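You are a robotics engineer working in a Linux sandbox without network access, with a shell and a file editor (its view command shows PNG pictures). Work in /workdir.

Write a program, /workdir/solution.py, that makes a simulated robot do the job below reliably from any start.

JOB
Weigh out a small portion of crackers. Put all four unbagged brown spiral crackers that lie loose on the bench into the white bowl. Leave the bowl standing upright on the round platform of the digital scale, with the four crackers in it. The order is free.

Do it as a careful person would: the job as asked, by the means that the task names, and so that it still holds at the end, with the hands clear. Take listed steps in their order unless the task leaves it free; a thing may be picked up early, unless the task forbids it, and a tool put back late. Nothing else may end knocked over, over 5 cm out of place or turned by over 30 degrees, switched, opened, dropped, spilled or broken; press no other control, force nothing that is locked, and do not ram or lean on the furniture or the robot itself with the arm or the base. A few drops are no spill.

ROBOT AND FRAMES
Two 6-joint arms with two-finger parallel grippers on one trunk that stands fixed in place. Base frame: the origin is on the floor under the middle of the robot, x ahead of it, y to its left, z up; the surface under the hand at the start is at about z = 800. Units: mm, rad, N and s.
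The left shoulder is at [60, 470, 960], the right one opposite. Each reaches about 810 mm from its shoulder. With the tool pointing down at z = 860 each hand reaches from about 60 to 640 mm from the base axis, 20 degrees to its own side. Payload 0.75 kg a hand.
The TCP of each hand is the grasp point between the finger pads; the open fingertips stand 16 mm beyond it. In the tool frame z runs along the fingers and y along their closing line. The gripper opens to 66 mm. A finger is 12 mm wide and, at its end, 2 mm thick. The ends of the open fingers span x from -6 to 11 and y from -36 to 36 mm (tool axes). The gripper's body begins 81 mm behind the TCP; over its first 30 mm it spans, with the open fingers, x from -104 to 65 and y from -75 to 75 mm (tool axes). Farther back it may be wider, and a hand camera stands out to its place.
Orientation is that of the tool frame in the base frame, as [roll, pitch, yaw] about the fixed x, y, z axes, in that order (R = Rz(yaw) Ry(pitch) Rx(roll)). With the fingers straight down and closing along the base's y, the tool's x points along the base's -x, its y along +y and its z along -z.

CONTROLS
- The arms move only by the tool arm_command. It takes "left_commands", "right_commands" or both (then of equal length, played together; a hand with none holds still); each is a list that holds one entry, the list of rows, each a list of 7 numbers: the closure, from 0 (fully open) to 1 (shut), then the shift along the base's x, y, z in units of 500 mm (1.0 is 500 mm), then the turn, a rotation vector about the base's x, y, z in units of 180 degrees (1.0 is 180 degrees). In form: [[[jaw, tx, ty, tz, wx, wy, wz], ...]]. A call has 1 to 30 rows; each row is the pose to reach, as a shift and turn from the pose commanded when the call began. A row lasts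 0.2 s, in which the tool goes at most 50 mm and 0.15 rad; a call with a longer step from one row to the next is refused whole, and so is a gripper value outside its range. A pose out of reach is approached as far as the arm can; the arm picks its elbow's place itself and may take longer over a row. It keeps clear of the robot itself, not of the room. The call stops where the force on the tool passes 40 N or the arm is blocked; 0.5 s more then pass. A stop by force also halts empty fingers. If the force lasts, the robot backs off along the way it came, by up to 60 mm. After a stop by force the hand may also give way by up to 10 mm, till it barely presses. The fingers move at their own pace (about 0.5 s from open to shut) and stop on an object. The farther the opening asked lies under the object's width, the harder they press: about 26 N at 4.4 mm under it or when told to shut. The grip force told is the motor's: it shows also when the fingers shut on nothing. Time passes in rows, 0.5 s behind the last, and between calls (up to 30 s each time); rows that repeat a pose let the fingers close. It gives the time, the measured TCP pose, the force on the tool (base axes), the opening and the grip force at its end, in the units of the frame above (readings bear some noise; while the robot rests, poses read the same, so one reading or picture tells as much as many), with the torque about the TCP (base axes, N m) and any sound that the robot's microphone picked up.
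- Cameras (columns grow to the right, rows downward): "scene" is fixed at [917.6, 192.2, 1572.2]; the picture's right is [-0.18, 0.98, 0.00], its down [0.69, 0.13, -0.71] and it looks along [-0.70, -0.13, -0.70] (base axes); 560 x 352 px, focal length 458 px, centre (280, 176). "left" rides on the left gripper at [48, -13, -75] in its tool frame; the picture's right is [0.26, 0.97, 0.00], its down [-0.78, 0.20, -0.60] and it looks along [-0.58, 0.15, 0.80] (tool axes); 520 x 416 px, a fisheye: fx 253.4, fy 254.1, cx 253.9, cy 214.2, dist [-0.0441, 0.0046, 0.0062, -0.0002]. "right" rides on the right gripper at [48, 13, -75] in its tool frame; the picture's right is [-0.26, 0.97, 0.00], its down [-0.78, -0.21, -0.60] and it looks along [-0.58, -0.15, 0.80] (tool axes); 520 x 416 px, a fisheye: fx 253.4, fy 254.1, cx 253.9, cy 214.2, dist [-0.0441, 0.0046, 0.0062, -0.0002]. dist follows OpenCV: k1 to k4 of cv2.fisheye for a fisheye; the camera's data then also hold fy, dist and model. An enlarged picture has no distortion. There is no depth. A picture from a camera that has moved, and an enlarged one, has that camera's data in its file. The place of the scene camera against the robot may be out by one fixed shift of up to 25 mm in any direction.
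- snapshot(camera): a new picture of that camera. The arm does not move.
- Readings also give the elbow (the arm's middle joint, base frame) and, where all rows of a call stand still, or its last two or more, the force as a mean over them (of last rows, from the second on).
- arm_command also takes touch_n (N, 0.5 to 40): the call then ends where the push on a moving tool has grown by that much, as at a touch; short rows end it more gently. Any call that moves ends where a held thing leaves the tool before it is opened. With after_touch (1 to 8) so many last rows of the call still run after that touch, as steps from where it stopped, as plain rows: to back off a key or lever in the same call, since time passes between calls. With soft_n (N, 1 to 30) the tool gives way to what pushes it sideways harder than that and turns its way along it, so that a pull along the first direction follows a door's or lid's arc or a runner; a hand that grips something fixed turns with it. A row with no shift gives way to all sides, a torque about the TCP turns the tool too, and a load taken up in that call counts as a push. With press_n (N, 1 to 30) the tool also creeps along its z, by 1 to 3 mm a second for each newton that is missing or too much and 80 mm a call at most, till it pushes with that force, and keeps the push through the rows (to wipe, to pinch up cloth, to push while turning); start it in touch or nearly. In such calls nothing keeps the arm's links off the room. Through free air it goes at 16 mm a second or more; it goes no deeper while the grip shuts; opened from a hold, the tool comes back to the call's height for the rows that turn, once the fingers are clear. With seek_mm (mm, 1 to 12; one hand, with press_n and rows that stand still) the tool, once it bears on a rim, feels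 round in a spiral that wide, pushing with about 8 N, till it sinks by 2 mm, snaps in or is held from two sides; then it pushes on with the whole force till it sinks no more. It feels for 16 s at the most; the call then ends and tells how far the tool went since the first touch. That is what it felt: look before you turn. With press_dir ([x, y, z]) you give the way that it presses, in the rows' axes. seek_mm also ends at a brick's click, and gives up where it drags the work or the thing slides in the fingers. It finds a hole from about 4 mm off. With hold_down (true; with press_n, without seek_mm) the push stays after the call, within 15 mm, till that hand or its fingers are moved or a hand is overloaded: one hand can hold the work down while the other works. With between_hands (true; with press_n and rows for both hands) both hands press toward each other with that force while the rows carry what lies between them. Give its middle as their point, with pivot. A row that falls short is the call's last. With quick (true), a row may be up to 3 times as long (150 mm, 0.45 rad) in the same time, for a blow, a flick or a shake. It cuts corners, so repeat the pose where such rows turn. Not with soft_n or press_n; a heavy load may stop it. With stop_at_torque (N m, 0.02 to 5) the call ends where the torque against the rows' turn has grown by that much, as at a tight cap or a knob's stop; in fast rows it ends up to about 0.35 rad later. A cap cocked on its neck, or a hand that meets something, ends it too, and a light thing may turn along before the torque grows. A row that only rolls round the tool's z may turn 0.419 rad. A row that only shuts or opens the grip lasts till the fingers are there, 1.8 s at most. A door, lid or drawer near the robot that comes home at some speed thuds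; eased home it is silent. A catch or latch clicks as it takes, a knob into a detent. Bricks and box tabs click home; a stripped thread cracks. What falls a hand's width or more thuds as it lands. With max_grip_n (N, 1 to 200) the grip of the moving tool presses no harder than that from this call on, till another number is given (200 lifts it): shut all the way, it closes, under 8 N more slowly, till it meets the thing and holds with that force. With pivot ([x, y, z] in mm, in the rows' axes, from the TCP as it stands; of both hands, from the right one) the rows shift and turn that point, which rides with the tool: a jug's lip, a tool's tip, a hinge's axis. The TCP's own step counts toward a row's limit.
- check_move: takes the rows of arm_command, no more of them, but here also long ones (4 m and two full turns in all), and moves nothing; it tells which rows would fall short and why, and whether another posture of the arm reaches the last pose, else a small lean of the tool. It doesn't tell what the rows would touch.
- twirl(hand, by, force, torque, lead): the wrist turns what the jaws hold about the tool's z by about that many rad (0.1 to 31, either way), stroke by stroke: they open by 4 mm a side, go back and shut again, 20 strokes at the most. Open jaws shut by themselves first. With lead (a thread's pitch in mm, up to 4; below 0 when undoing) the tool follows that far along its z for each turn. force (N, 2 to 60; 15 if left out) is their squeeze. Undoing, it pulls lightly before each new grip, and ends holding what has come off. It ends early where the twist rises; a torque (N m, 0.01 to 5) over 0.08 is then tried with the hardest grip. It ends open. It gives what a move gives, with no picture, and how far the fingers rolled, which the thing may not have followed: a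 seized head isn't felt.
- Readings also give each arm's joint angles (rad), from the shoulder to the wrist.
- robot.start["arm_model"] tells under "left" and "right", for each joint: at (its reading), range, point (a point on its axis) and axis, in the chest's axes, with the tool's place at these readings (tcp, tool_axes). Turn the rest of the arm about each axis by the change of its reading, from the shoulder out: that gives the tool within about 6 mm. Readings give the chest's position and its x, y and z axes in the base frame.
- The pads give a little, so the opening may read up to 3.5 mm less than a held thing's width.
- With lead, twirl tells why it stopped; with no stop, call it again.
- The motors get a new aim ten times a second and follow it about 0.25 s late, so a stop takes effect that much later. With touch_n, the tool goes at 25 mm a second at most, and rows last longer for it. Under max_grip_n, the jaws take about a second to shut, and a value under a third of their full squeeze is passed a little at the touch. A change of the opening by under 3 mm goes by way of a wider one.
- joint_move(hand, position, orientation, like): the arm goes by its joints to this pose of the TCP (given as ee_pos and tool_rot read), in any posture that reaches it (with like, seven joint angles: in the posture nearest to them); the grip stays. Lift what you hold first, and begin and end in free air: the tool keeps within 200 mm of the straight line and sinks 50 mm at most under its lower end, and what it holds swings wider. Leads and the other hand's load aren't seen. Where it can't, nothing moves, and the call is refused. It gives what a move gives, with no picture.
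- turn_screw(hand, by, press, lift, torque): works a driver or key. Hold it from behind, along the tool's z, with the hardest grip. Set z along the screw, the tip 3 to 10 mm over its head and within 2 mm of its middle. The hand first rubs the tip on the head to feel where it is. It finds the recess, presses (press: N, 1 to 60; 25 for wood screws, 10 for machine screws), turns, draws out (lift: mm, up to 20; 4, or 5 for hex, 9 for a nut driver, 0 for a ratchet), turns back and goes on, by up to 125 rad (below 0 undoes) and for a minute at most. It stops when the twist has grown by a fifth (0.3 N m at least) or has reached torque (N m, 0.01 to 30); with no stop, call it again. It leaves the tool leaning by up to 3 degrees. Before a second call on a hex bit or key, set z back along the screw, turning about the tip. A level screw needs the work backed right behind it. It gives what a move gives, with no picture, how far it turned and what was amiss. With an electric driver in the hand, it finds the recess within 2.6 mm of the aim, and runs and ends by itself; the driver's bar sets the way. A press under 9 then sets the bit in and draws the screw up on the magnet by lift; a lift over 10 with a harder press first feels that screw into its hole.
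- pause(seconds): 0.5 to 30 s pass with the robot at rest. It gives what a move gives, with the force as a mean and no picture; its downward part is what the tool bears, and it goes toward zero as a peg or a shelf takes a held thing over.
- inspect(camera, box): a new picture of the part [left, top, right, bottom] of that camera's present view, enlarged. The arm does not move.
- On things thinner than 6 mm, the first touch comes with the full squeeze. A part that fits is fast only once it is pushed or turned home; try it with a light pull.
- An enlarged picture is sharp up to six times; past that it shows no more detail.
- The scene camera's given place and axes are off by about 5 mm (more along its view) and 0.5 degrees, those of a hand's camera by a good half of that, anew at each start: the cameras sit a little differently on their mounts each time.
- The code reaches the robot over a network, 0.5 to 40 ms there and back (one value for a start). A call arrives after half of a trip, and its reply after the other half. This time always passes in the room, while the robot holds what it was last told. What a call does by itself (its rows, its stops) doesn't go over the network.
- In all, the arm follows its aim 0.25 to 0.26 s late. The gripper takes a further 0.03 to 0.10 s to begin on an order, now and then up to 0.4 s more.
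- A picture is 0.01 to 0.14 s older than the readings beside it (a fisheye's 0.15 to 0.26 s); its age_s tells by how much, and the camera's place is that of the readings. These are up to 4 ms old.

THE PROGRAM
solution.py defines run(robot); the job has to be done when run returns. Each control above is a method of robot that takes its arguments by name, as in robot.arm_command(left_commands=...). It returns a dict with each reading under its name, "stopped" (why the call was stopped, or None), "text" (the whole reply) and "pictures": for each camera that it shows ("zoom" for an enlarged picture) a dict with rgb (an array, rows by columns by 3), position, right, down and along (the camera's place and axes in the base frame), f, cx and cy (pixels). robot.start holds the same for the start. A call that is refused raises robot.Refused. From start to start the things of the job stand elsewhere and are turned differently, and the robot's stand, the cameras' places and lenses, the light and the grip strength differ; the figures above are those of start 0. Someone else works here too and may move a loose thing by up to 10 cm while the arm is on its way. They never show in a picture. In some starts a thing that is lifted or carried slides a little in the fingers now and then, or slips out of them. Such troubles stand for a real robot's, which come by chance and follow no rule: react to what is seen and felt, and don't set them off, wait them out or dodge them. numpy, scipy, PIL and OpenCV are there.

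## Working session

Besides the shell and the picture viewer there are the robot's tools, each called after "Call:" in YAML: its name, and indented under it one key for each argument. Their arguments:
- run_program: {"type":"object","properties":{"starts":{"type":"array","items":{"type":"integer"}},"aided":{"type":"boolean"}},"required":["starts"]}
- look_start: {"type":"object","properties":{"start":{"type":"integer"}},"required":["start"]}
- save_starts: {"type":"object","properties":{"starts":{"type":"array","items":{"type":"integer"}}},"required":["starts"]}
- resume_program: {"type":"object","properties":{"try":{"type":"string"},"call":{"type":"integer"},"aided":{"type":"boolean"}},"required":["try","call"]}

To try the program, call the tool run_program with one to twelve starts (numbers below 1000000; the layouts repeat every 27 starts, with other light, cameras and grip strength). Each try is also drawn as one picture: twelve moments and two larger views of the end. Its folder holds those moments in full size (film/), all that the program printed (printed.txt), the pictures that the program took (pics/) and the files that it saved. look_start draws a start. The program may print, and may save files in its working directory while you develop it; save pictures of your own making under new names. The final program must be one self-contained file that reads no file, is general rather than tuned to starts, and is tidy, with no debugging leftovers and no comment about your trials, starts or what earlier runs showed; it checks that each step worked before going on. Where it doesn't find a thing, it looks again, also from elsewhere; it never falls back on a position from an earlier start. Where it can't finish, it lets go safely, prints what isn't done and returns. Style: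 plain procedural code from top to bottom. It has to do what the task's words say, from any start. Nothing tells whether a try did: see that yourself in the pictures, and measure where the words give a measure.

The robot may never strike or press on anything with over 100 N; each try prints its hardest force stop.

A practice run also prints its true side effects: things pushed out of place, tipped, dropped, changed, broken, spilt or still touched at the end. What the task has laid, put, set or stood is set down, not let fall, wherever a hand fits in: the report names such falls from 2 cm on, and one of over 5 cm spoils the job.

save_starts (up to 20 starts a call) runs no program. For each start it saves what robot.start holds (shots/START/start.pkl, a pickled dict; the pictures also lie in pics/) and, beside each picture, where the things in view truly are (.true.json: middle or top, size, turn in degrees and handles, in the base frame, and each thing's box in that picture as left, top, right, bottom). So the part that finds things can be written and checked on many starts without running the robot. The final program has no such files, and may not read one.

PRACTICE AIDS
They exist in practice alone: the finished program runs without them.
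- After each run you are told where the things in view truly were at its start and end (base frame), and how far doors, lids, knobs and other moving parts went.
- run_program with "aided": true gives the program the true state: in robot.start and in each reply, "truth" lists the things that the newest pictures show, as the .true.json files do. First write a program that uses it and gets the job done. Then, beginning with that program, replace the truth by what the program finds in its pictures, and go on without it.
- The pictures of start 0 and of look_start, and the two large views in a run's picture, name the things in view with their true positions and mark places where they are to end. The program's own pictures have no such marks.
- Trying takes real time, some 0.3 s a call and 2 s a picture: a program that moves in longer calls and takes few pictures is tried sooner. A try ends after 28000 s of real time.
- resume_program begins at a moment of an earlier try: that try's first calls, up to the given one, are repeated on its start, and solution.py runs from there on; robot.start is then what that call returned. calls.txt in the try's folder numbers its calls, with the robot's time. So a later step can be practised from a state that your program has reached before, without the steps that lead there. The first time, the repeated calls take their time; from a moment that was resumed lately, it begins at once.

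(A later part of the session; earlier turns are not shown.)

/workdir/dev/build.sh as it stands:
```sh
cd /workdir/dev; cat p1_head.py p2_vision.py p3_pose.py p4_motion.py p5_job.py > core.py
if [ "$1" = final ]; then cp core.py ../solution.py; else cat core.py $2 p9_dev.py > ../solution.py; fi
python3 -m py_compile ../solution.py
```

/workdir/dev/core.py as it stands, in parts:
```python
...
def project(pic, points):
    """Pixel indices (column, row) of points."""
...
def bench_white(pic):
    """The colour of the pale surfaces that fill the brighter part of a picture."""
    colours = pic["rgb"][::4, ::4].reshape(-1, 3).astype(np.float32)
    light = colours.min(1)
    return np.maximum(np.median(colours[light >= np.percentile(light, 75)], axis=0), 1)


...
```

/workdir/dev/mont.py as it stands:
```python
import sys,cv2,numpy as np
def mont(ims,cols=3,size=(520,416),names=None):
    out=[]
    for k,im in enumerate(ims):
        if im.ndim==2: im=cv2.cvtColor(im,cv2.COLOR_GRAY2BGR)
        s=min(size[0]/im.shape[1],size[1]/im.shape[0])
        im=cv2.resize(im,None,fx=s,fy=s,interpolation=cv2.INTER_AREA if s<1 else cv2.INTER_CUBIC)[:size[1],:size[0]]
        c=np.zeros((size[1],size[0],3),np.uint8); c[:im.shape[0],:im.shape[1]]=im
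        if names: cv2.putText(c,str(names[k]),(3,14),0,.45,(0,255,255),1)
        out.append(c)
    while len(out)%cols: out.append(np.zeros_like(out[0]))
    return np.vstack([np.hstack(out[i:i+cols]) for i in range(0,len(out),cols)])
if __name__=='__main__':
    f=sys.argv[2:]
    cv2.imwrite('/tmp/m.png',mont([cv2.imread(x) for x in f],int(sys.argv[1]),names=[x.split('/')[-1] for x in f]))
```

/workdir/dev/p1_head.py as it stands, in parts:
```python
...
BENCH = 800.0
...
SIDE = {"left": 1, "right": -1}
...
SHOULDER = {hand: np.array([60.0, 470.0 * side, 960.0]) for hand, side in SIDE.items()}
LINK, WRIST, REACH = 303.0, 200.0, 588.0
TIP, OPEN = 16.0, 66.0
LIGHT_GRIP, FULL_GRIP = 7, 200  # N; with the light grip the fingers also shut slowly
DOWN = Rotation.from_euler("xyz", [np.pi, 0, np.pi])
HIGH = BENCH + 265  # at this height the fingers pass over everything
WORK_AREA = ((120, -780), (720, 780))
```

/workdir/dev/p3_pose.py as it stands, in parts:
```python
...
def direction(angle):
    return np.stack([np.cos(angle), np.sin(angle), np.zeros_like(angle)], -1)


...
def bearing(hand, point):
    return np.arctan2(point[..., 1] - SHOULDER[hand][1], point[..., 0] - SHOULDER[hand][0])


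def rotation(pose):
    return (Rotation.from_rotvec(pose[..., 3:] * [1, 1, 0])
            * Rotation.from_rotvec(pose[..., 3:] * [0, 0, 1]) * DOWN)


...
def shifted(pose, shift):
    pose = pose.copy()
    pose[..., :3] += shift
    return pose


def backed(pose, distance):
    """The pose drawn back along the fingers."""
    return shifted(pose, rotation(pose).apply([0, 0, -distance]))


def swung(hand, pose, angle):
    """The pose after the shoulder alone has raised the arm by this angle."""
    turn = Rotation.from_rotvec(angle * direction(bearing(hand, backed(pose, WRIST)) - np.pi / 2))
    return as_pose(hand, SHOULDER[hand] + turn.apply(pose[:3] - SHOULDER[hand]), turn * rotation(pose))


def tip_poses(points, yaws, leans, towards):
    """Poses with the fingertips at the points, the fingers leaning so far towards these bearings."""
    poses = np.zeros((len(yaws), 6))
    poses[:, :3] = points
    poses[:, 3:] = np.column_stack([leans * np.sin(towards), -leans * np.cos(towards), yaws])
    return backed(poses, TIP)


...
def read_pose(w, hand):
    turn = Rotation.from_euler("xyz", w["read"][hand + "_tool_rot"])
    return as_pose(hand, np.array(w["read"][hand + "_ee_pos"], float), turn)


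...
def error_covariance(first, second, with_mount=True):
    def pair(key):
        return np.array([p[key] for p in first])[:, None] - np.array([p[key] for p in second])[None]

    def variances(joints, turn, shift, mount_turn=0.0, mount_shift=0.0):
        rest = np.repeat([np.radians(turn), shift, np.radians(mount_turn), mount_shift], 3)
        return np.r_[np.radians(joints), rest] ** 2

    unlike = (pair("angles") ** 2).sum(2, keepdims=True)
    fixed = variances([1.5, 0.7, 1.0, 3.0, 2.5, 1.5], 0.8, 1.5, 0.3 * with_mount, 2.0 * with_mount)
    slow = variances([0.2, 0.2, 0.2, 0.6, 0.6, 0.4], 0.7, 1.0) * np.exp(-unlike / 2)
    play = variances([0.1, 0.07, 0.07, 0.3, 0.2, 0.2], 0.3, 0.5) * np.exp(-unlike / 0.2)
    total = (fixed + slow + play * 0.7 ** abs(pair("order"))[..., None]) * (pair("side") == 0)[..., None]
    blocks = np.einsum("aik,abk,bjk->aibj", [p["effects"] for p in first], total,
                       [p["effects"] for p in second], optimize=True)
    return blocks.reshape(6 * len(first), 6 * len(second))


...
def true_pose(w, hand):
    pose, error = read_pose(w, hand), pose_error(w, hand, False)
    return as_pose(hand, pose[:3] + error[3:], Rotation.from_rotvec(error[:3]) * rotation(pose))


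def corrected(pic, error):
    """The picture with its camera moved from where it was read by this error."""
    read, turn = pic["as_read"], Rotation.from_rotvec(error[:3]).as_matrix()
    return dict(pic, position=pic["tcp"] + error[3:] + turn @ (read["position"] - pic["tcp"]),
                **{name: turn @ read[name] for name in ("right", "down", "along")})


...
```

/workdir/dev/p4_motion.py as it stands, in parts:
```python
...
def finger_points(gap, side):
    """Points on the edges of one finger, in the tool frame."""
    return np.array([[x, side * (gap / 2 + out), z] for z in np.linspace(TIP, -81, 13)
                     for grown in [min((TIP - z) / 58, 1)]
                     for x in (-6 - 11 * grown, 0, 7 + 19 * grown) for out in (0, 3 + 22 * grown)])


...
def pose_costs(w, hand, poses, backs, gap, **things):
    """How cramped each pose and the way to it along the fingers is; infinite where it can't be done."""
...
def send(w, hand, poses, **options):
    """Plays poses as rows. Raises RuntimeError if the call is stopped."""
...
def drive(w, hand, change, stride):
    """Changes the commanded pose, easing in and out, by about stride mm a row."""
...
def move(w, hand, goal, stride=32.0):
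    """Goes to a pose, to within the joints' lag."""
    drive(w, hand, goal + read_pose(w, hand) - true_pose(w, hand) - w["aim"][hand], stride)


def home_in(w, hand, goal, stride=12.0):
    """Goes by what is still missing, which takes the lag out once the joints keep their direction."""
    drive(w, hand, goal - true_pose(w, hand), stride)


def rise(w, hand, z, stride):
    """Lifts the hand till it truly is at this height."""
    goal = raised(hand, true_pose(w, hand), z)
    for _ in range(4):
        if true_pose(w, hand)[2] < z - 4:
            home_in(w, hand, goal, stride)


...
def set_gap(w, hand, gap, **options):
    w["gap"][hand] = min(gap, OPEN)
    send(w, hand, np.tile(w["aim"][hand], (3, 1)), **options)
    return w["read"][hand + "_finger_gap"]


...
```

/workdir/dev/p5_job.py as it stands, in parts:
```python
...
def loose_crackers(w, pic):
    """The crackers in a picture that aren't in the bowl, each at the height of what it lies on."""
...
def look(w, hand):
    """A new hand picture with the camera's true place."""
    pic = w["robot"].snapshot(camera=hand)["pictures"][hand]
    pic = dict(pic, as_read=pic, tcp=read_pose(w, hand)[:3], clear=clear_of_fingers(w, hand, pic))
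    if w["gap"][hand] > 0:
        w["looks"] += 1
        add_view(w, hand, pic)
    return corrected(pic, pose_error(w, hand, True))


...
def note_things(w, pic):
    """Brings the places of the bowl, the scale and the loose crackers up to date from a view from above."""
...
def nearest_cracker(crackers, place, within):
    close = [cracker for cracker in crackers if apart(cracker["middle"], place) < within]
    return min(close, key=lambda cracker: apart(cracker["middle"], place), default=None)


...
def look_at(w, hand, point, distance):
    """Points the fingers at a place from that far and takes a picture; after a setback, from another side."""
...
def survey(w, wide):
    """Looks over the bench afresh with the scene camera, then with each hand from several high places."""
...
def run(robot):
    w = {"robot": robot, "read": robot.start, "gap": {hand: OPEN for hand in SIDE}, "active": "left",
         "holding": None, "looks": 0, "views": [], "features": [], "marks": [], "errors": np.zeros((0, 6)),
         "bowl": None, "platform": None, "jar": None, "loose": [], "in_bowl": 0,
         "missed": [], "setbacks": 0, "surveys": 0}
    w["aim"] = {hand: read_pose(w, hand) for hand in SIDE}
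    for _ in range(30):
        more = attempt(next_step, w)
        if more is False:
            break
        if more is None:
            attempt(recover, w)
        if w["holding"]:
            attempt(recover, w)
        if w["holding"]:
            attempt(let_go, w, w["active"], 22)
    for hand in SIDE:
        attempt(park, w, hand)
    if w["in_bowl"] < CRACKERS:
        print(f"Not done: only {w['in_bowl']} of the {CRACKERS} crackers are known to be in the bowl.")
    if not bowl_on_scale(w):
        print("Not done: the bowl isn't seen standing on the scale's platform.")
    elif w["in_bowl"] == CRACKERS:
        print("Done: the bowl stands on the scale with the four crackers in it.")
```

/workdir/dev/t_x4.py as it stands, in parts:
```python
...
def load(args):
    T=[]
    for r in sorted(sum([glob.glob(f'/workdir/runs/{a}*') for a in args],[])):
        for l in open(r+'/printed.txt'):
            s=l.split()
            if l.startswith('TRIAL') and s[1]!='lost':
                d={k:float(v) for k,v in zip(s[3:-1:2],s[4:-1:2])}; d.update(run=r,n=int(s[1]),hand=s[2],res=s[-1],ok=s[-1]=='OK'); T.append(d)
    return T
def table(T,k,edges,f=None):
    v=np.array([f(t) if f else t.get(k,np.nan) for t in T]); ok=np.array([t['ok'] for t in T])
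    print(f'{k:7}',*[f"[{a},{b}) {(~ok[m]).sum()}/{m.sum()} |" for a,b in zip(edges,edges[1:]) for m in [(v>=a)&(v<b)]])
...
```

```bash
cd /workdir/dev; cat > t_q3.py <<'E'
import pickle,numpy as np,sys,cv2
from t_x4 import table
G=pickle.load(open(sys.argv[1],'rb'))
def hullpts(p):
    h=cv2.convexHull(p.astype(np.float32))[:,0]; return np.vstack([np.linspace(a,b,int(np.linalg.norm(a-b)*3)+2) for a,b in zip(h,np.roll(h,1,0))])
def W(p,s,a=0,half=6):
    p=p@np.array([[np.cos(a),np.sin(a)],[-np.sin(a),np.cos(a)]]); return np.ptp(p[abs(p[:,0]-s)<half,1])
for g in G:
    g['mode']='ok' if g['ok'] else 'squirt' if np.hypot(g['ds'],g['dy'])>12 else 'stay'
    for nm,p in (('h',hullpts(g['pts'])),('o',g['pts'])):
        g['s'+nm]=(W(p,2)-W(p,-4))/6; g['r'+nm]=(W(p,-1,.12)-W(p,-1,-.12))/.24/20
    g['mid']=g['pts'][:,0].mean()+1; g['lat']=(g['pts'][abs(g['pts'][:,0]+1)<6,1].max()+g['pts'][abs(g['pts'][:,0]+1)<6,1].min())/2
for sel,nm in ((lambda g:abs(g['lean'])<2,'lean0'),(lambda g:2<abs(g['lean'])<7,'lean5'),(lambda g:abs(g['lean'])>7,'lean10')):
  for m in ('moved','squirt','stay'):
    print(nm,m); U=[dict(g,ok=g['mode']!=m if m!='moved' else abs(g['ds'])<4 and abs(g['turn'])<.17) for g in G if sel(g)]
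    table(U,'sh',[-2,-.5,-.3,-.1,.1,.3,.5,2]);table(U,'so',[-2,-.5,-.3,-.1,.1,.3,.5,2]); table(U,'rh',[0,.2,.4,.6,.8,3],lambda g:abs(g['rh']));table(U,'ro',[0,.2,.4,.6,.8,3],lambda g:abs(g['ro'])); table(U,'mid',[-20,-6,-3,0,3,6,20]); table(U,'lat',[0,1,2,4,6,20],lambda g:abs(g['lat']))
from mont import mont
T=sorted([g for g in G if abs(g['lean'])<float(sys.argv[2])],key=lambda g:(g['mode'],g['size'],g['rel']%np.pi)); ims=[]
for g in T:
    im=g['im'][::-1,::-1,::-1].copy(); col={'ok':(0,200,0),'squirt':(0,0,255),'stay':(255,0,0)}[g['mode']]
    for y in (-7,5): cv2.line(im,(0,int((40-y)*2.5)),(200,int((40-y)*2.5)),col,1)
    ims.append(im)
cv2.imwrite('/tmp/m.png',mont(ims,10,(160,160),[f"{g['size']} {np.degrees(g['rel']):.0f} d{g['ds']:.0f} t{np.degrees(g['turn']):.0f} r{g['roll']}" for g in T]))
E
python3 t_q3.py /tmp/Q.pkl 2
```

```text
lean0 moved
sh      [-2,-0.5) 1/2 | [-0.5,-0.3) 1/3 | [-0.3,-0.1) 4/10 | [-0.1,0.1) 12/26 | [0.1,0.3) 3/5 | [0.3,0.5) 0/0 | [0.5,2) 0/0 |
so      [-2,-0.5) 1/4 | [-0.5,-0.3) 1/3 | [-0.3,-0.1) 6/13 | [-0.1,0.1) 9/19 | [0.1,0.3) 4/6 | [0.3,0.5) 0/1 | [0.5,2) 0/0 |
rh      [0,0.2) 7/16 | [0.2,0.4) 4/13 | [0.4,0.6) 5/10 | [0.6,0.8) 3/5 | [0.8,3) 2/2 |
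ro      [0,0.2) 5/15 | [0.2,0.4) 6/14 | [0.4,0.6) 5/10 | [0.6,0.8) 1/2 | [0.8,3) 4/5 |
mid     [-20,-6) 3/9 | [-6,-3) 4/12 | [-3,0) 6/10 | [0,3) 7/14 | [3,6) 1/1 | [6,20) 0/0 |
lat     [0,1) 8/16 | [1,2) 9/15 | [2,4) 3/12 | [4,6) 1/2 | [6,20) 0/1 |
lean0 squirt
sh      [-2,-0.5) 1/2 | [-0.5,-0.3) 0/3 | [-0.3,-0.1) 1/10 | [-0.1,0.1) 3/26 | [0.1,0.3) 1/5 | [0.3,0.5) 0/0 | [0.5,2) 0/0 |
so      [-2,-0.5) 1/4 | [-0.5,-0.3) 0/3 | [-0.3,-0.1) 2/13 | [-0.1,0.1) 2/19 | [0.1,0.3) 1/6 | [0.3,0.5) 0/1 | [0.5,2) 0/0 |
rh      [0,0.2) 2/16 | [0.2,0.4) 2/13 | [0.4,0.6) 1/10 | [0.6,0.8) 1/5 | [0.8,3) 0/2 |
ro      [0,0.2) 1/15 | [0.2,0.4) 2/14 | [0.4,0.6) 2/10 | [0.6,0.8) 0/2 | [0.8,3) 1/5 |
mid     [-20,-6) 2/9 | [-6,-3) 0/12 | [-3,0) 1/10 | [0,3) 3/14 | [3,6) 0/1 | [6,20) 0/0 |
lat     [0,1) 1/16 | [1,2) 3/15 | [2,4) 2/12 | [4,6) 0/2 | [6,20) 0/1 |
lean0 stay
sh      [-2,-0.5) 1/2 | [-0.5,-0.3) 0/3 | [-0.3,-0.1) 1/10 | [-0.1,0.1) 4/26 | [0.1,0.3) 1/5 | [0.3,0.5) 0/0 | [0.5,2) 0/0 |
so      [-2,-0.5) 1/4 | [-0.5,-0.3) 0/3 | [-0.3,-0.1) 1/13 | [-0.1,0.1) 4/19 | [0.1,0.3) 1/6 | [0.3,0.5) 0/1 | [0.5,2) 0/0 |
rh      [0,0.2) 3/16 | [0.2,0.4) 2/13 | [0.4,0.6) 2/10 | [0.6,0.8) 0/5 | [0.8,3) 0/2 |
ro      [0,0.2) 5/15 | [0.2,0.4) 0/14 | [0.4,0.6) 2/10 | [0.6,0.8) 0/2 | [0.8,3) 0/5 |
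mid     [-20,-6) 2/9 | [-6,-3) 0/12 | [-3,0) 2/10 | [0,3) 2/14 | [3,6) 1/1 | [6,20) 0/0 |
lat     [0,1) 2/16 | [1,2) 2/15 | [2,4) 3/12 | [4,6) 0/2 | [6,20) 0/1 |
lean5 moved
sh      [-2,-0.5) 2/3 | [-0.5,-0.3) 4/6 | [-0.3,-0.1) 10/22 | [-0.1,0.1) 24/47 | [0.1,0.3) 6/15 | [0.3,0.5) 4/4 | [0.5,2) 0/0 |
so      [-2,-0.5) 3/5 | [-0.5,-0.3) 3/7 | [-0.3,-0.1) 14/26 | [-0.1,0.1) 18/34 | [0.1,0.3) 5/13 | [0.3,0.5) 5/9 | [0.5,2) 2/3 |
rh      [0,0.2) 13/29 | [0.2,0.4) 11/27 | [0.4,0.6) 11/20 | [0.6,0.8) 11/16 | [0.8,3) 4/5 |
ro      [0,0.2) 13/28 | [0.2,0.4) 12/28 | [0.4,0.6) 13/24 | [0.6,0.8) 9/11 | [0.8,3) 3/6 |
mid     [-20,-6) 13/19 | [-6,-3) 6/16 | [-3,0) 12/24 | [0,3) 9/20 | [3,6) 7/15 | [6,20) 3/3 |
lat     [0,1) 9/28 | [1,2) 18/33 | [2,4) 20/30 | [4,6) 2/5 | [6,20) 1/1 |
lean5 squirt
sh      [-2,-0.5) 2/3 | [-0.5,-0.3) 2/6 | [-0.3,-0.1) 3/22 | [-0.1,0.1) 8/47 | [0.1,0.3) 1/15 | [0.3,0.5) 1/4 | [0.5,2) 0/0 |
so      [-2,-0.5) 3/5 | [-0.5,-0.3) 1/7 | [-0.3,-0.1) 4/26 | [-0.1,0.1) 4/34 | [0.1,0.3) 3/13 | [0.3,0.5) 2/9 | [0.5,2) 0/3 |
rh      [0,0.2) 3/29 | [0.2,0.4) 5/27 | [0.4,0.6) 3/20 | [0.6,0.8) 3/16 | [0.8,3) 3/5 |
ro      [0,0.2) 3/28 | [0.2,0.4) 6/28 | [0.4,0.6) 3/24 | [0.6,0.8) 3/11 | [0.8,3) 2/6 |
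mid     [-20,-6) 7/19 | [-6,-3) 0/16 | [-3,0) 5/24 | [0,3) 1/20 | [3,6) 3/15 | [6,20) 1/3 |
lat     [0,1) 3/28 | [1,2) 6/33 | [2,4) 5/30 | [4,6) 2/5 | [6,20) 1/1 |
lean5 stay
sh      [-2,-0.5) 1/3 | [-0.5,-0.3) 1/6 | [-0.3,-0.1) 5/22 | [-0.1,0.1) 16/47 | [0.1,0.3) 7/15 | [0.3,0.5) 1/4 | [0.5,2) 0/0 |
so      [-2,-0.5) 2/5 | [-0.5,-0.3) 2/7 | [-0.3,-0.1) 7/26 | [-0.1,0.1) 9/34 | [0.1,0.3) 7/13 | [0.3,0.5) 2/9 | [0.5,2) 2/3 |
rh      [0,0.2) 8/29 | [0.2,0.4) 11/27 | [0.4,0.6) 6/20 | [0.6,0.8) 5/16 | [0.8,3) 1/5 |
ro      [0,0.2) 9/28 | [0.2,0.4) 10/28 | [0.4,0.6) 7/24 | [0.6,0.8) 3/11 | [0.8,3) 2/6 |
mid     [-20,-6) 4/19 | [-6,-3) 5/16 | [-3,0) 6/24 | [0,3) 10/20 | [3,6) 5/15 | [6,20) 1/3 |
lat     [0,1) 11/28 | [1,2) 11/33 | [2,4) 6/30 | [4,6) 3/5 | [6,20) 0/1 |
lean10 moved
sh      [-2,-0.5) 4/4 | [-0.5,-0.3) 3/9 | [-0.3,-0.1) 5/13 | [-0.1,0.1) 13/50 | [0.1,0.3) 2/5 | [0.3,0.5) 2/3 | [0.5,2) 0/0 |
so      [-2,-0.5) 7/8 | [-0.5,-0.3) 3/8 | [-0.3,-0.1) 6/16 | [-0.1,0.1) 8/40 | [0.1,0.3) 2/8 | [0.3,0.5) 2/3 | [0.5,2) 1/1 |
rh      [0,0.2) 8/21 | [0.2,0.4) 5/22 | [0.4,0.6) 7/23 | [0.6,0.8) 4/13 | [0.8,3) 5/5 |
ro      [0,0.2) 7/21 | [0.2,0.4) 6/21 | [0.4,0.6) 5/23 | [0.6,0.8) 6/12 | [0.8,3) 5/7 |
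mid     [-20,-6) 8/18 | [-6,-3) 6/19 | [-3,0) 5/22 | [0,3) 9/18 | [3,6) 1/6 | [6,20) 0/1 |
lat     [0,1) 6/26 | [1,2) 10/24 | [2,4) 9/25 | [4,6) 3/7 | [6,20) 1/2 |
lean10 squirt
sh      [-2,-0.5) 4/4 | [-0.5,-0.3) 3/9 | [-0.3,-0.1) 2/13 | [-0.1,0.1) 4/50 | [0.1,0.3) 1/5 | [0.3,0.5) 2/3 | [0.5,2) 0/0 |
so      [-2,-0.5) 6/8 | [-0.5,-0.3) 2/8 | [-0.3,-0.1) 2/16 | [-0.1,0.1) 3/40 | [0.1,0.3) 1/8 | [0.3,0.5) 1/3 | [0.5,2) 1/1 |
rh      [0,0.2) 4/21 | [0.2,0.4) 2/22 | [0.4,0.6) 5/23 | [0.6,0.8) 2/13 | [0.8,3) 3/5 |
ro      [0,0.2) 3/21 | [0.2,0.4) 3/21 | [0.4,0.6) 3/23 | [0.6,0.8) 5/12 | [0.8,3) 2/7 |
mid     [-20,-6) 8/18 | [-6,-3) 3/19 | [-3,0) 1/22 | [0,3) 3/18 | [3,6) 1/6 | [6,20) 0/1 |
lat     [0,1) 3/26 | [1,2) 3/24 | [2,4) 7/25 | [4,6) 2/7 | [6,20) 1/2 |
lean10 stay
sh      [-2,-0.5) 0/4 | [-0.5,-0.3) 4/9 | [-0.3,-0.1) 8/13 | [-0.1,0.1) 32/50 | [0.1,0.3) 3/5 | [0.3,0.5) 0/3 | [0.5,2) 0/0 |
so      [-2,-0.5) 2/8 | [-0.5,-0.3) 4/8 | [-0.3,-0.1) 9/16 | [-0.1,0.1) 25/40 | [0.1,0.3) 7/8 | [0.3,0.5) 0/3 | [0.5,2) 0/1 |
rh      [0,0.2) 13/21 | [0.2,0.4) 14/22 | [0.4,0.6) 10/23 | [0.6,0.8) 9/13 | [0.8,3) 1/5 |
ro      [0,0.2) 14/21 | [0.2,0.4) 11/21 | [0.4,0.6) 13/23 | [0.6,0.8) 5/12 | [0.8,3) 4/7 |
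mid     [-20,-6) 6/18 | [-6,-3) 11/19 | [-3,0) 15/22 | [0,3) 11/18 | [3,6) 4/6 | [6,20) 0/1 |
lat     [0,1) 18/26 | [1,2) 12/24 | [2,4) 14/25 | [4,6) 3/7 | [6,20) 0/2 |
```

View /tmp/m.png

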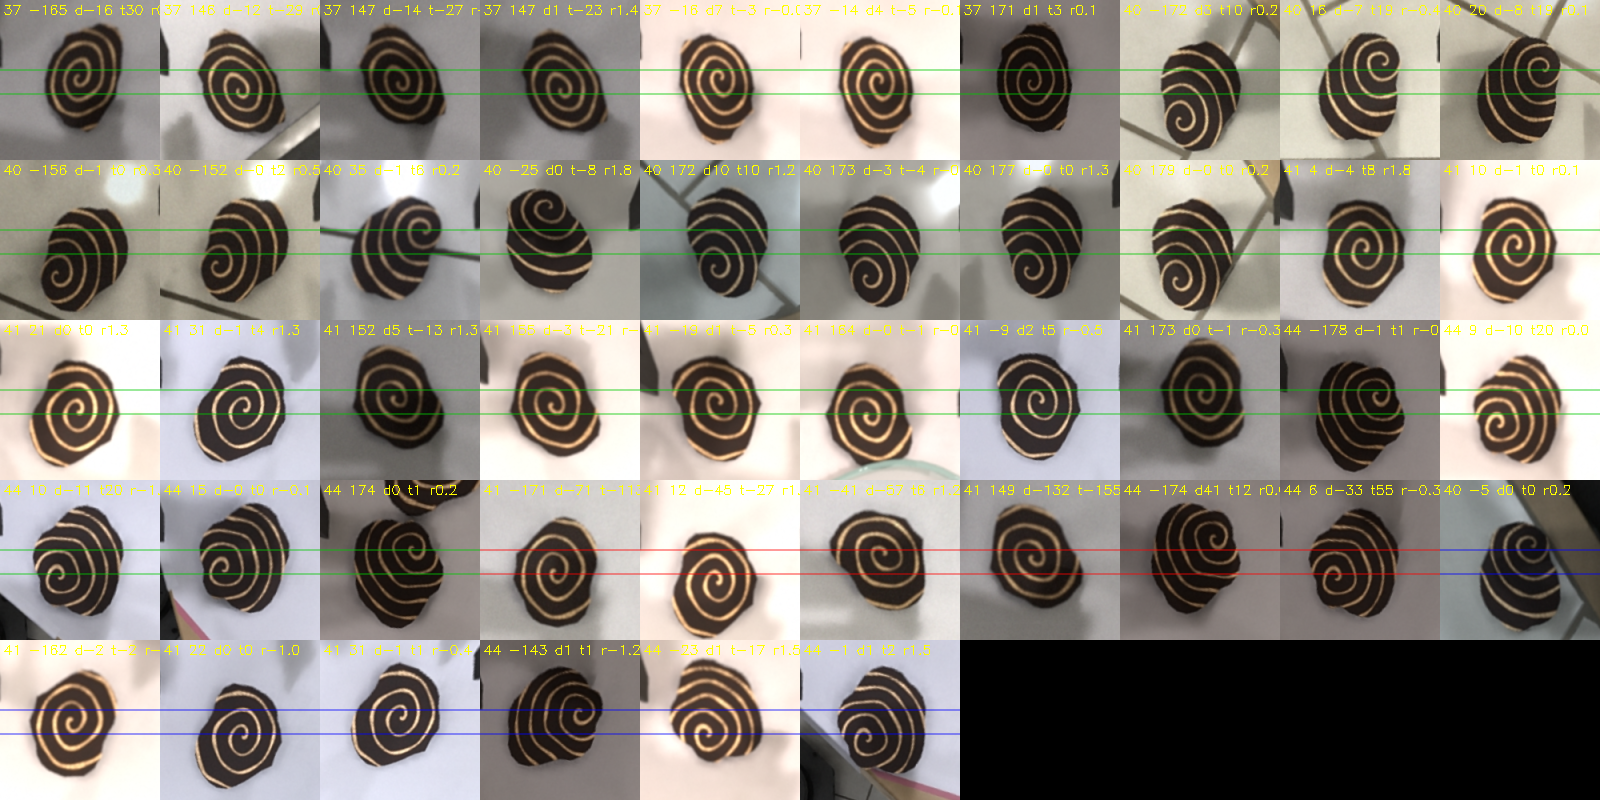

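```bash
cd /workdir/dev; python3 - <<'E'
import re
def sub(f,a,b):
    s=open(f).read(); assert s.count(a)==1,(f,a,s.count(a)); open(f,'w').write(s.replace(a,b))
sub('p1_head.py','TIP, OPEN = 16.0, 66.0\n','TIP, OPEN = 16.0, 66.0\nPAD = 4.5  # the middle of a fingertip, along the tool\'s x\nTIP_CORNER, CORNERS_APART = np.array([8.4, 0, TIP]), 65.5  # the open tips\' corners next to the camera\n')
sub('p1_head.py','303.0, 200.0, 588.0','303.0, 200.0, 596.0')
sub('p3_pose.py','2.0 * with_mount','0.7 * with_mount')
sub('p3_pose.py','def corrected(pic, error):','''def camera_shift(pose, pic):
    """How far a hand camera sits from its given place, by where it shows the open fingertips, or None."""
    x, y = np.meshgrid(np.arange(-8, 20, 0.2), np.arange(22, 46, 0.2), indexing="ij")
    axes = rotation(pose).as_matrix()
    light = (pic["rgb"] / bench_white(pic)).max(2).astype(np.float32)
    corners = []
    for side in (1, -1):
        places = np.stack([x, side * y, np.full_like(x, TIP)], -1)
        pixels = project(pic, pose[:3] + places @ axes.T).astype(np.float32)
        along, across = np.gradient(cv2.GaussianBlur(cv2.remap(light, pixels, None, cv2.INTER_LINEAR), (0, 0), 2))
        score = (ndimage.uniform_filter1d(along, 15, axis=1, origin=-7).clip(0)
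                 * ndimage.uniform_filter1d(-across, 41, axis=0, origin=20).clip(0))
        corners.append(places.reshape(-1, 3)[score.argmax()])
    eye, span = (pic["position"] - pose[:3]) @ axes, corners[0] - corners[1]
    if abs(span[0]) > 2:
        return None
    return TIP_CORNER - (np.mean(corners, axis=0) - eye) * CORNERS_APART / span[1] - eye


def on_its_mount(w, hand, pic):
    """A hand picture with its camera where the pictures so far put it against the fingers."""
    pose, shifts = read_pose(w, hand), w["camera_shifts"][hand]
    shift = camera_shift(pose, pic) if w["read"][hand + "_finger_gap"] > OPEN - 0.3 else None
    if shift is not None:
        shifts.append(shift)
    return dict(pic, position=pic["position"] + rotation(pose).apply(np.median(shifts or [np.zeros(3)], axis=0)))


def corrected(pic, error):''')
sub('p5_job.py','''    pic = w["robot"].snapshot(camera=hand)["pictures"][hand]
''','''    pic = on_its_mount(w, hand, w["robot"].snapshot(camera=hand)["pictures"][hand])
''')
sub('p5_job.py','''    w["aim"] = {hand: read_pose(w, hand) for hand in SIDE}
''','''    w["aim"] = {hand: read_pose(w, hand) for hand in SIDE}
    w["camera_shifts"] = {hand: [] for hand in SIDE}
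    for hand in SIDE:
        on_its_mount(w, hand, robot.start["pictures"][hand])
''')
sub('p4_motion.py','(-6 - 11 * grown, 0, 7 + 19 * grown)','(-3 - 14 * grown, PAD, 11 + 15 * grown)')
E
cat > x5.py <<'E'


def touch_only(w, hand, goal):
    for height in (14, 7):
        home_in(w, hand, shifted(goal, [0, 0, height]), 5.0)
    lags, frictions = [read_pose(w, hand)[2] - w["aim"][hand][2]], []
    while true_pose(w, hand)[2] > goal[2] - 14 and len(lags) < 45:
        send(w, hand, np.tile(shifted(w["aim"][hand], [0, 0, -1.5]), (3, 1)))
        lags.append(read_pose(w, hand)[2] - w["aim"][hand][2])
        force = w["read"].get(hand + "_mean force", w["read"][hand + "_wrist_force"])[2]
        friction = max(np.median(frictions), 5.5) if frictions else 8.5
        if lags[-1] - min(lags[-4:]) > 1.2 and force > friction + 3.5:
            return True
        if lags[-1] - lags[-2] < 0.4:
            frictions.append(force)

def push(w, hand):
    return w["read"].get(hand + "_mean force", w["read"][hand + "_wrist_force"])[2]

def unload(w, hand, to):
    z = read_pose(w, hand)[2]
    for _ in range(6):
        if push(w, hand) > to + 1.5 and read_pose(w, hand)[2] < z + 0.4:
            send(w, hand, np.tile(swung(hand, w["aim"][hand], min(0.0016 * (push(w, hand) - to), 0.02)), (3, 1)))

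def trial(w, hand, place, home, v):
    to, grip, lean, ahead, pre, dyaw = v
    cracker = nearest_cracker(loose_crackers(w, look(w, hand)), place, 60)
    if cracker is None: cracker = nearest_cracker(note_things(w, look_at(w, hand, place, 160)), place, 90)
    if cracker is None: print("TRIAL lost"); return
    place = cracker["middle"]
    yaws = bearing(hand, place) + np.arange(-1.57, 1.57, 0.05)
    yaw = yaws[np.std(cracker["points"] @ direction(yaws + np.pi / 2).T, axis=0).argmin()] + dyaw
    across = (cracker["points"] - place) @ direction(yaw + np.pi / 2)
    strip = across[abs((cracker["points"] - place) @ direction(yaw) - ahead) < 8]
    point = place + direction(yaw) * (ahead + PAD) + direction(yaw + np.pi / 2) * (strip.max() + strip.min()) / 2
    point[2] = BENCH
    g = tip_poses(point, np.array([yaw]), np.array([lean]), np.array([yaw]))
    if not pose_costs(w, hand, g, [1, 40, 80], OPEN)[0] < 12: return place
    grasp = g[0]
    move(w, hand, backed(grasp, 55))
    home_in(w, hand, backed(grasp, 28))
    seen = nearest_cracker(loose_crackers(w, look(w, hand)), place, 40) or {"middle": place}
    grasp, place = shifted(grasp, seen["middle"] - place), seen["middle"]
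    if pre: w["gap"][hand] = np.ptp(strip) + 10
    touch_only(w, hand, shifted(grasp, [0, 0, w.get("dz" + hand, 2) - 2]))
    t0 = true_pose(w, hand); w["dz" + hand] = t0[2] - grasp[2]
    unload(w, hand, to)
    t1, f = true_pose(w, hand), push(w, hand)
    R = rotation(t1)
    head = f"{hand[0]} to {to} grip {grip} pre {pre} lean {-np.degrees(R.apply([1,0,0])[2]):.1f} ahead {ahead:.0f} roll {np.degrees(R.apply([0,1,0])[2]):.1f} dyaw {np.degrees(dyaw):.0f} touch {t0[2]-grasp[2]:.1f} up {t1[2]-t0[2]:.1f} F {f:.1f}"
    n = w["robot"].n + 1
    try:
        g1 = set_gap(w, hand, 0, max_grip_n=grip)
        t2 = true_pose(w, hand)
        head += f" side {(t2-t1)[:3] @ direction(yaw+np.pi/2):.1f} dz {t2[2]-t1[2]:.1f} w {np.ptp(strip):.0f} gap {g1}"
        unload(w, hand, -3)
        head += f" gap1 {w['read'][hand+'_finger_gap']}"
        rise(w, hand, t0[2] + 18, 10.0)
        g2 = set_gap(w, hand, 0)
        head += f" gap2 {g2} force {w['read'][hand+'_finger_force']}"
        if g2 > 25:
            for d in (25, -25): drive(w, hand, np.r_[-direction(bearing(hand, place)) * d, 0, 0, d * .012], 22)
            g2 = w['read'][hand+'_finger_gap']
        print(f"TRIAL {n} {head} gap3 {g2}", "OK" if g2 > 25 else "FAIL"); head = None
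        if g2 > 25:
            t0 = shifted(t0, home - place)
            home_in(w, hand, shifted(t0, [0, 0, 8])); home_in(w, hand, shifted(t0, [0, 0, 5])); home_in(w, hand, shifted(t0, [0, 0, 2]))
            place = home
    except RuntimeError as e:
        if head: print(f"TRIAL {n} {head} STOP")
        print("STOPPED", str(e)[:90])
    try: set_gap(w, hand, OPEN, max_grip_n=200)
    except RuntimeError: pass
    move(w, hand, backed(true_pose(w, hand), 90))
    return place

def next_step(w):
    survey(w, False)
    print("MOUNT", w["camera_shifts"])
    rng = np.random.default_rng(int(abs(w["robot"].start["left_ee_pos"][0]) * 10))
    for cracker in list(w["loose"]):
        hand = "left" if cracker["middle"][1] > 100 else "right"
        home = place = cracker["middle"]
        look_at(w, hand, place, 110)
        for _ in range(12):
            v = (rng.choice([9, 4, 0]), int(rng.choice([2, 3, 5, 7])), np.radians(rng.choice([-3, -1.5, 0, 1.5])), rng.uniform(-5, 5),
                 int(rng.choice([0, 1])), np.radians(rng.uniform(-25, 25)))
            if place is not None: place = trial(w, hand, place, home, v)
    return False
E
sh build.sh dev x5.py
```

```text
(no output)
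```

Call:
run_program:
  starts: [12,13,20,21,24,4]
  aided: true

```text
start 12: the program ran to its end; ended at 975 s after 758 calls; force stops 0; side effects: none; picture: runs/017_start12/film.png
truly, at the start (base frame, mm): spiral cracker middle [399.0, -177.0, 802.0], turned -160.0 degrees; weighing bowl middle [254.0, -52.0, 828.0], turned 172.0 degrees; spiral cracker middle [224.0, -225.0, 803.0], turned -122.0 degrees; spiral cracker middle [322.0, -294.0, 803.0], turned 124.0 degrees; spiral cracker middle [257.0, 311.0, 803.0], turned -57.0 degrees; round scale platform middle [430.0, 120.0, 831.0], turned -90.0 degrees; tare key middle [330.0, 78.0, 826.0], slid to -0.0 (shut 0.0, open 2.0); power key middle [330.0, 101.0, 826.0], slid to -0.0 (shut 0.0, open 2.0); digital scale middle [400.0, 120.0, 814.0], turned -90.0 degrees; see-through lid middle [513.0, -341.0, 806.0], turned -42.0 degrees; bucket lid middle [422.0, -522.0, 981.0], turned -90.0 degrees; cracker crumb middle [595.0, -276.0, 803.0], turned -90.0 degrees; round flowered jar middle [419.0, -518.0, 886.0], turned 110.0 degrees; zip bag bundle middle [647.0, -159.0, 806.0], turned -91.0 degrees; zip bag middle [663.0, -161.0, 813.0]; zip bag middle [669.0, -162.0, 813.0]
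truly, at the end (base frame, mm): spiral cracker middle [262.0, -260.0, 802.0], turned -129.0 degrees; weighing bowl middle [254.0, -52.0, 828.0], turned 172.0 degrees; spiral cracker middle [220.0, -211.0, 803.0], turned 128.0 degrees; spiral cracker middle [322.0, -294.0, 803.0], turned 124.0 degrees; spiral cracker middle [232.0, 340.0, 803.0], turned -62.0 degrees; round scale platform middle [430.0, 120.0, 831.0], turned -90.0 degrees; bucket lid middle [422.0, -522.0, 981.0], turned -90.0 degrees; round flowered jar middle [419.0, -518.0, 886.0], turned 110.0 degrees; cheese stick bag middle [552.0, 384.0, 813.0], turned 132.0 degrees; power key middle [330.0, 101.0, 826.0], slid to -0.0 (shut 0.0, open 2.0); see-through lid middle [513.0, -341.0, 806.0], turned -42.0 degrees; digital scale middle [400.0, 120.0, 814.0], turned -90.0 degrees; tare key middle [330.0, 78.0, 826.0], slid to -0.0 (shut 0.0, open 2.0)
truly, parts that move: tare key slides from 0 (shut) to 2 (open) mm: -0 at the start, -0 to -0 on the way, -0 at the end; power key slides from 0 (shut) to 2 (open) mm: -0 at the start, -0 to -0 on the way, -0 at the end; right stock cupboard door turns from 0 (shut) to 108 (open) degrees: 0 at the start, 0 to 0 on the way, 0 at the end

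start 13: the program ran to its end; ended at 1534 s after 1225 calls; force stops 0; side effects: none; picture: runs/017_start13/film.png
truly, at the start (base frame, mm): spiral cracker middle [445.0, -172.0, 802.0], turned 154.0 degrees; weighing bowl middle [341.0, -27.0, 828.0], turned -86.0 degrees; spiral cracker middle [316.0, -176.0, 803.0], turned -167.0 degrees; spiral cracker middle [285.0, -311.0, 803.0], turned 47.0 degrees; spiral cracker middle [456.0, 313.0, 803.0], turned 107.0 degrees; round scale platform middle [480.0, 120.0, 831.0], turned -90.0 degrees; power key middle [380.0, 101.0, 826.0], slid to -0.0 (shut 0.0, open 2.0); tare key middle [380.0, 78.0, 826.0], slid to -0.0 (shut 0.0, open 2.0); digital scale middle [450.0, 120.0, 814.0], turned -90.0 degrees; see-through lid middle [563.0, -341.0, 806.0], turned -42.0 degrees; bucket lid middle [472.0, -522.0, 981.0], turned -90.0 degrees; round flowered jar middle [469.0, -518.0, 886.0], turned 110.0 degrees; label bowl middle [673.0, 193.0, 822.0], turned -90.0 degrees; zip bag bundle middle [697.0, -159.0, 806.0], turned -91.0 degrees; snack label middle [677.0, 191.0, 810.0], turned -112.0 degrees; zip bag middle [713.0, -161.0, 813.0]
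truly, at the end (base frame, mm): spiral cracker middle [450.0, -174.0, 802.0], turned -180.0 degrees; weighing bowl middle [341.0, -27.0, 828.0], turned -86.0 degrees; spiral cracker middle [319.0, -178.0, 803.0], turned -153.0 degrees; spiral cracker middle [279.0, -327.0, 803.0], turned 93.0 degrees; spiral cracker middle [464.0, 310.0, 803.0], turned 120.0 degrees; round scale platform middle [480.0, 120.0, 831.0], turned -90.0 degrees; bucket lid middle [472.0, -522.0, 981.0], turned -90.0 degrees; round flowered jar middle [469.0, -518.0, 886.0], turned 110.0 degrees; see-through lid middle [563.0, -341.0, 806.0], turned -42.0 degrees; power key middle [380.0, 101.0, 826.0], slid to -0.0 (shut 0.0, open 2.0); cheese stick bag middle [602.0, 384.0, 813.0], turned 132.0 degrees; digital scale middle [450.0, 120.0, 814.0], turned -90.0 degrees; tare key middle [380.0, 78.0, 826.0], slid to -0.0 (shut 0.0, open 2.0)
truly, parts that move: power key slides from 0 (shut) to 2 (open) mm: -0 at the start, -0 to -0 on the way, -0 at the end; tare key slides from 0 (shut) to 2 (open) mm: -0 at the start, -0 to -0 on the way, -0 at the end; tape roll turns from 0 (shut) to 360 (open) degrees: 0 at the start, 0 to 0 on the way, 0 at the end

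start 20: the program ran to its end; ended at 1212 s after 980 calls; force stops 0; side effects: none; picture: runs/017_start20/film.png
truly, at the start (base frame, mm): spiral cracker middle [417.0, -175.0, 802.0], turned 8.0 degrees; weighing bowl middle [346.0, -34.0, 828.0], turned 96.0 degrees; spiral cracker middle [282.0, -207.0, 803.0], turned -69.0 degrees; spiral cracker middle [327.0, -299.0, 803.0], turned 49.0 degrees; spiral cracker middle [371.0, 341.0, 803.0], turned 107.0 degrees; round scale platform middle [430.0, 120.0, 831.0], turned -90.0 degrees; tare key middle [330.0, 78.0, 826.0], slid to -0.0 (shut 0.0, open 2.0); power key middle [330.0, 101.0, 826.0], slid to -0.0 (shut 0.0, open 2.0); digital scale middle [400.0, 120.0, 814.0], turned -90.0 degrees; see-through lid middle [513.0, -341.0, 806.0], turned -42.0 degrees; bucket lid middle [422.0, -522.0, 981.0], turned -90.0 degrees; cracker crumb middle [595.0, -276.0, 803.0], turned -90.0 degrees; round flowered jar middle [419.0, -518.0, 886.0], turned 110.0 degrees; zip bag bundle middle [647.0, -159.0, 806.0], turned -91.0 degrees; label bowl middle [623.0, 193.0, 822.0], turned -90.0 degrees; snack label middle [616.0, 197.0, 809.0], turned -80.0 degrees
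truly, at the end (base frame, mm): spiral cracker middle [412.0, -186.0, 802.0], turned 44.0 degrees; weighing bowl middle [346.0, -34.0, 828.0], turned 96.0 degrees; spiral cracker middle [279.0, -202.0, 803.0], turned -33.0 degrees; spiral cracker middle [305.0, -343.0, 803.0], turned 29.0 degrees; spiral cracker middle [387.0, 334.0, 803.0], turned 148.0 degrees; round scale platform middle [430.0, 120.0, 831.0], turned -90.0 degrees; bucket lid middle [422.0, -522.0, 981.0], turned -90.0 degrees; round flowered jar middle [419.0, -518.0, 886.0], turned 110.0 degrees; see-through lid middle [513.0, -341.0, 806.0], turned -42.0 degrees; cheese stick bag middle [552.0, 384.0, 813.0], turned 132.0 degrees; power key middle [330.0, 101.0, 826.0], slid to -0.0 (shut 0.0, open 2.0); digital scale middle [400.0, 120.0, 814.0], turned -90.0 degrees; tare key middle [330.0, 78.0, 826.0], slid to -0.0 (shut 0.0, open 2.0)
truly, parts that move: tare key slides from 0 (shut) to 2 (open) mm: -0 at the start, -0 to -0 on the way, -0 at the end; power key slides from 0 (shut) to 2 (open) mm: -0 at the start, -0 to -0 on the way, -0 at the end

start 21: the program ran to its end; ended at 1195 s after 946 calls; force stops 0; side effects: none; picture: runs/017_start21/film.png
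truly, at the start (base frame, mm): spiral cracker middle [375.0, -257.0, 802.0], turned 107.0 degrees; weighing bowl middle [373.0, -48.0, 828.0], turned 2.0 degrees; spiral cracker middle [376.0, -157.0, 803.0], turned -163.0 degrees; spiral cracker middle [278.0, -251.0, 803.0], turned 73.0 degrees; spiral cracker middle [458.0, 396.0, 803.0], turned -74.0 degrees; round scale platform middle [480.0, 120.0, 831.0], turned -90.0 degrees; tare key middle [380.0, 78.0, 826.0], slid to -0.0 (shut 0.0, open 2.0); power key middle [380.0, 101.0, 826.0], slid to -0.0 (shut 0.0, open 2.0); digital scale middle [450.0, 120.0, 814.0], turned -90.0 degrees; see-through lid middle [563.0, -341.0, 806.0], turned -42.0 degrees; bucket lid middle [472.0, -522.0, 981.0], turned -90.0 degrees; round flowered jar middle [469.0, -518.0, 886.0], turned 110.0 degrees; cracker crumb middle [645.0, -276.0, 803.0], turned -90.0 degrees; zip bag bundle middle [697.0, -159.0, 806.0], turned -91.0 degrees; label bowl middle [673.0, 193.0, 822.0], turned -90.0 degrees; snack label middle [677.0, 191.0, 810.0], turned -112.0 degrees
truly, at the end (base frame, mm): spiral cracker middle [379.0, -256.0, 802.0], turned 155.0 degrees; weighing bowl middle [373.0, -48.0, 828.0], turned 2.0 degrees; spiral cracker middle [376.0, -157.0, 803.0], turned -163.0 degrees; spiral cracker middle [283.0, -253.0, 803.0], turned -171.0 degrees; spiral cracker middle [468.0, 396.0, 803.0], turned -151.0 degrees; round scale platform middle [480.0, 120.0, 831.0], turned -90.0 degrees; bucket lid middle [472.0, -522.0, 981.0], turned -90.0 degrees; round flowered jar middle [469.0, -518.0, 886.0], turned 110.0 degrees; see-through lid middle [563.0, -341.0, 806.0], turned -42.0 degrees; power key middle [380.0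, 101.0, 826.0], slid to -0.0 (shut 0.0, open 2.0); tare key middle [380.0, 78.0, 826.0], slid to -0.0 (shut 0.0, open 2.0); digital scale middle [450.0, 120.0, 814.0], turned -90.0 degrees
truly, parts that move: tare key slides from 0 (shut) to 2 (open) mm: -0 at the start, -0 to -0 on the way, -0 at the end; power key slides from 0 (shut) to 2 (open) mm: -0 at the start, -0 to -0 on the way, -0 at the end

start 24: the program ran to its end; ended at 1237 s after 942 calls; force stops 0; side effects: none; picture: runs/017_start24/film.png
truly, at the start (base frame, mm): spiral cracker middle [382.0, -118.0, 802.0], turned 178.0 degrees; weighing bowl middle [343.0, -3.0, 828.0], turned 3.0 degrees; spiral cracker middle [324.0, -206.0, 803.0], turned -117.0 degrees; spiral cracker middle [248.0, -153.0, 803.0], turned 108.0 degrees; spiral cracker middle [248.0, 373.0, 803.0], turned 65.0 degrees; round scale platform middle [430.0, 170.0, 831.0], turned -90.0 degrees; tare key middle [330.0, 128.0, 826.0], slid to -0.0 (shut 0.0, open 2.0); power key middle [330.0, 151.0, 826.0], slid to -0.0 (shut 0.0, open 2.0); digital scale middle [400.0, 170.0, 814.0], turned -90.0 degrees; see-through lid middle [513.0, -291.0, 806.0], turned -42.0 degrees; bucket lid middle [422.0, -472.0, 981.0], turned -90.0 degrees; zip bag bundle middle [647.0, -109.0, 806.0], turned -91.0 degrees; round flowered jar middle [419.0, -468.0, 886.0], turned 110.0 degrees; zip bag middle [663.0, -111.0, 813.0]; zip bag middle [669.0, -112.0, 813.0]; zip bag middle [672.0, -106.0, 812.0]
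truly, at the end (base frame, mm): spiral cracker middle [382.0, -113.0, 802.0], turned 148.0 degrees; weighing bowl middle [343.0, -3.0, 828.0], turned 3.0 degrees; spiral cracker middle [320.0, -209.0, 803.0], turned -158.0 degrees; spiral cracker middle [256.0, -160.0, 803.0], turned -70.0 degrees; spiral cracker middle [236.0, 308.0, 803.0], turned 71.0 degrees; round scale platform middle [430.0, 170.0, 831.0], turned -90.0 degrees; bucket lid middle [422.0, -472.0, 981.0], turned -90.0 degrees; round flowered jar middle [419.0, -468.0, 886.0], turned 110.0 degrees; power key middle [330.0, 151.0, 826.0], slid to -0.0 (shut 0.0, open 2.0); digital scale middle [400.0, 170.0, 814.0], turned -90.0 degrees; tare key middle [330.0, 128.0, 826.0], slid to -0.0 (shut 0.0, open 2.0); see-through lid middle [513.0, -291.0, 806.0], turned -42.0 degrees; cheese stick bag middle [551.0, 434.0, 813.0], turned 132.0 degrees
truly, parts that move: tare key slides from 0 (shut) to 2 (open) mm: -0 at the start, -0 to -0 on the way, -0 at the end; power key slides from 0 (shut) to 2 (open) mm: -0 at the start, -0 to -0 on the way, -0 at the end

start 4: the program ran to its end; ended at 1147 s after 919 calls; force stops 0; side effects: none; picture: runs/017_start4/film.png
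truly, at the start (base frame, mm): spiral cracker middle [467.0, -99.0, 802.0], turned -127.0 degrees; weighing bowl middle [332.0, -54.0, 828.0], turned 95.0 degrees; spiral cracker middle [314.0, -245.0, 803.0], turned -104.0 degrees; spiral cracker middle [385.0, -175.0, 803.0], turned -173.0 degrees; spiral cracker middle [454.0, 416.0, 803.0], turned 52.0 degrees; round scale platform middle [480.0, 170.0, 831.0], turned -90.0 degrees; tare key middle [380.0, 128.0, 826.0], slid to -0.0 (shut 0.0, open 2.0); power key middle [380.0, 151.0, 826.0], slid to -0.0 (shut 0.0, open 2.0); bucket lid middle [472.0, -472.0, 981.0], turned -90.0 degrees; see-through lid middle [563.0, -291.0, 806.0], turned -42.0 degrees; digital scale middle [450.0, 170.0, 814.0], turned -90.0 degrees; round flowered jar middle [469.0, -468.0, 886.0], turned 110.0 degrees; zip bag bundle middle [697.0, -109.0, 806.0], turned -91.0 degrees; zip bag middle [713.0, -111.0, 813.0]; zip bag middle [719.0, -112.0, 813.0]; zip bag middle [722.0, -106.0, 812.0]
truly, at the end (base frame, mm): spiral cracker middle [470.0, -111.0, 802.0], turned -79.0 degrees; weighing bowl middle [332.0, -54.0, 828.0], turned 95.0 degrees; spiral cracker middle [313.0, -245.0, 803.0], turned -137.0 degrees; spiral cracker middle [385.0, -175.0, 803.0], turned -173.0 degrees; spiral cracker middle [455.0, 406.0, 803.0], turned 126.0 degrees; round scale platform middle [480.0, 170.0, 831.0], turned -90.0 degrees; bucket lid middle [472.0, -472.0, 981.0], turned -90.0 degrees; round flowered jar middle [469.0, -468.0, 886.0], turned 110.0 degrees; power key middle [380.0, 151.0, 826.0], slid to -0.0 (shut 0.0, open 2.0); tare key middle [380.0, 128.0, 826.0], slid to -0.0 (shut 0.0, open 2.0); digital scale middle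 [450.0, 170.0, 814.0], turned -90.0 degrees; see-through lid middle [563.0, -291.0, 806.0], turned -42.0 degrees
truly, parts that move: tare key slides from 0 (shut) to 2 (open) mm: -0 at the start, -0 to -0 on the way, -0 at the end; power key slides from 0 (shut) to 2 (open) mm: -0 at the start, -0 to -0 on the way, -0 at the end; tape roll turns from 0 (shut) to 360 (open) degrees: 0 at the start, 0 to 0 on the way, 0 at the end
```

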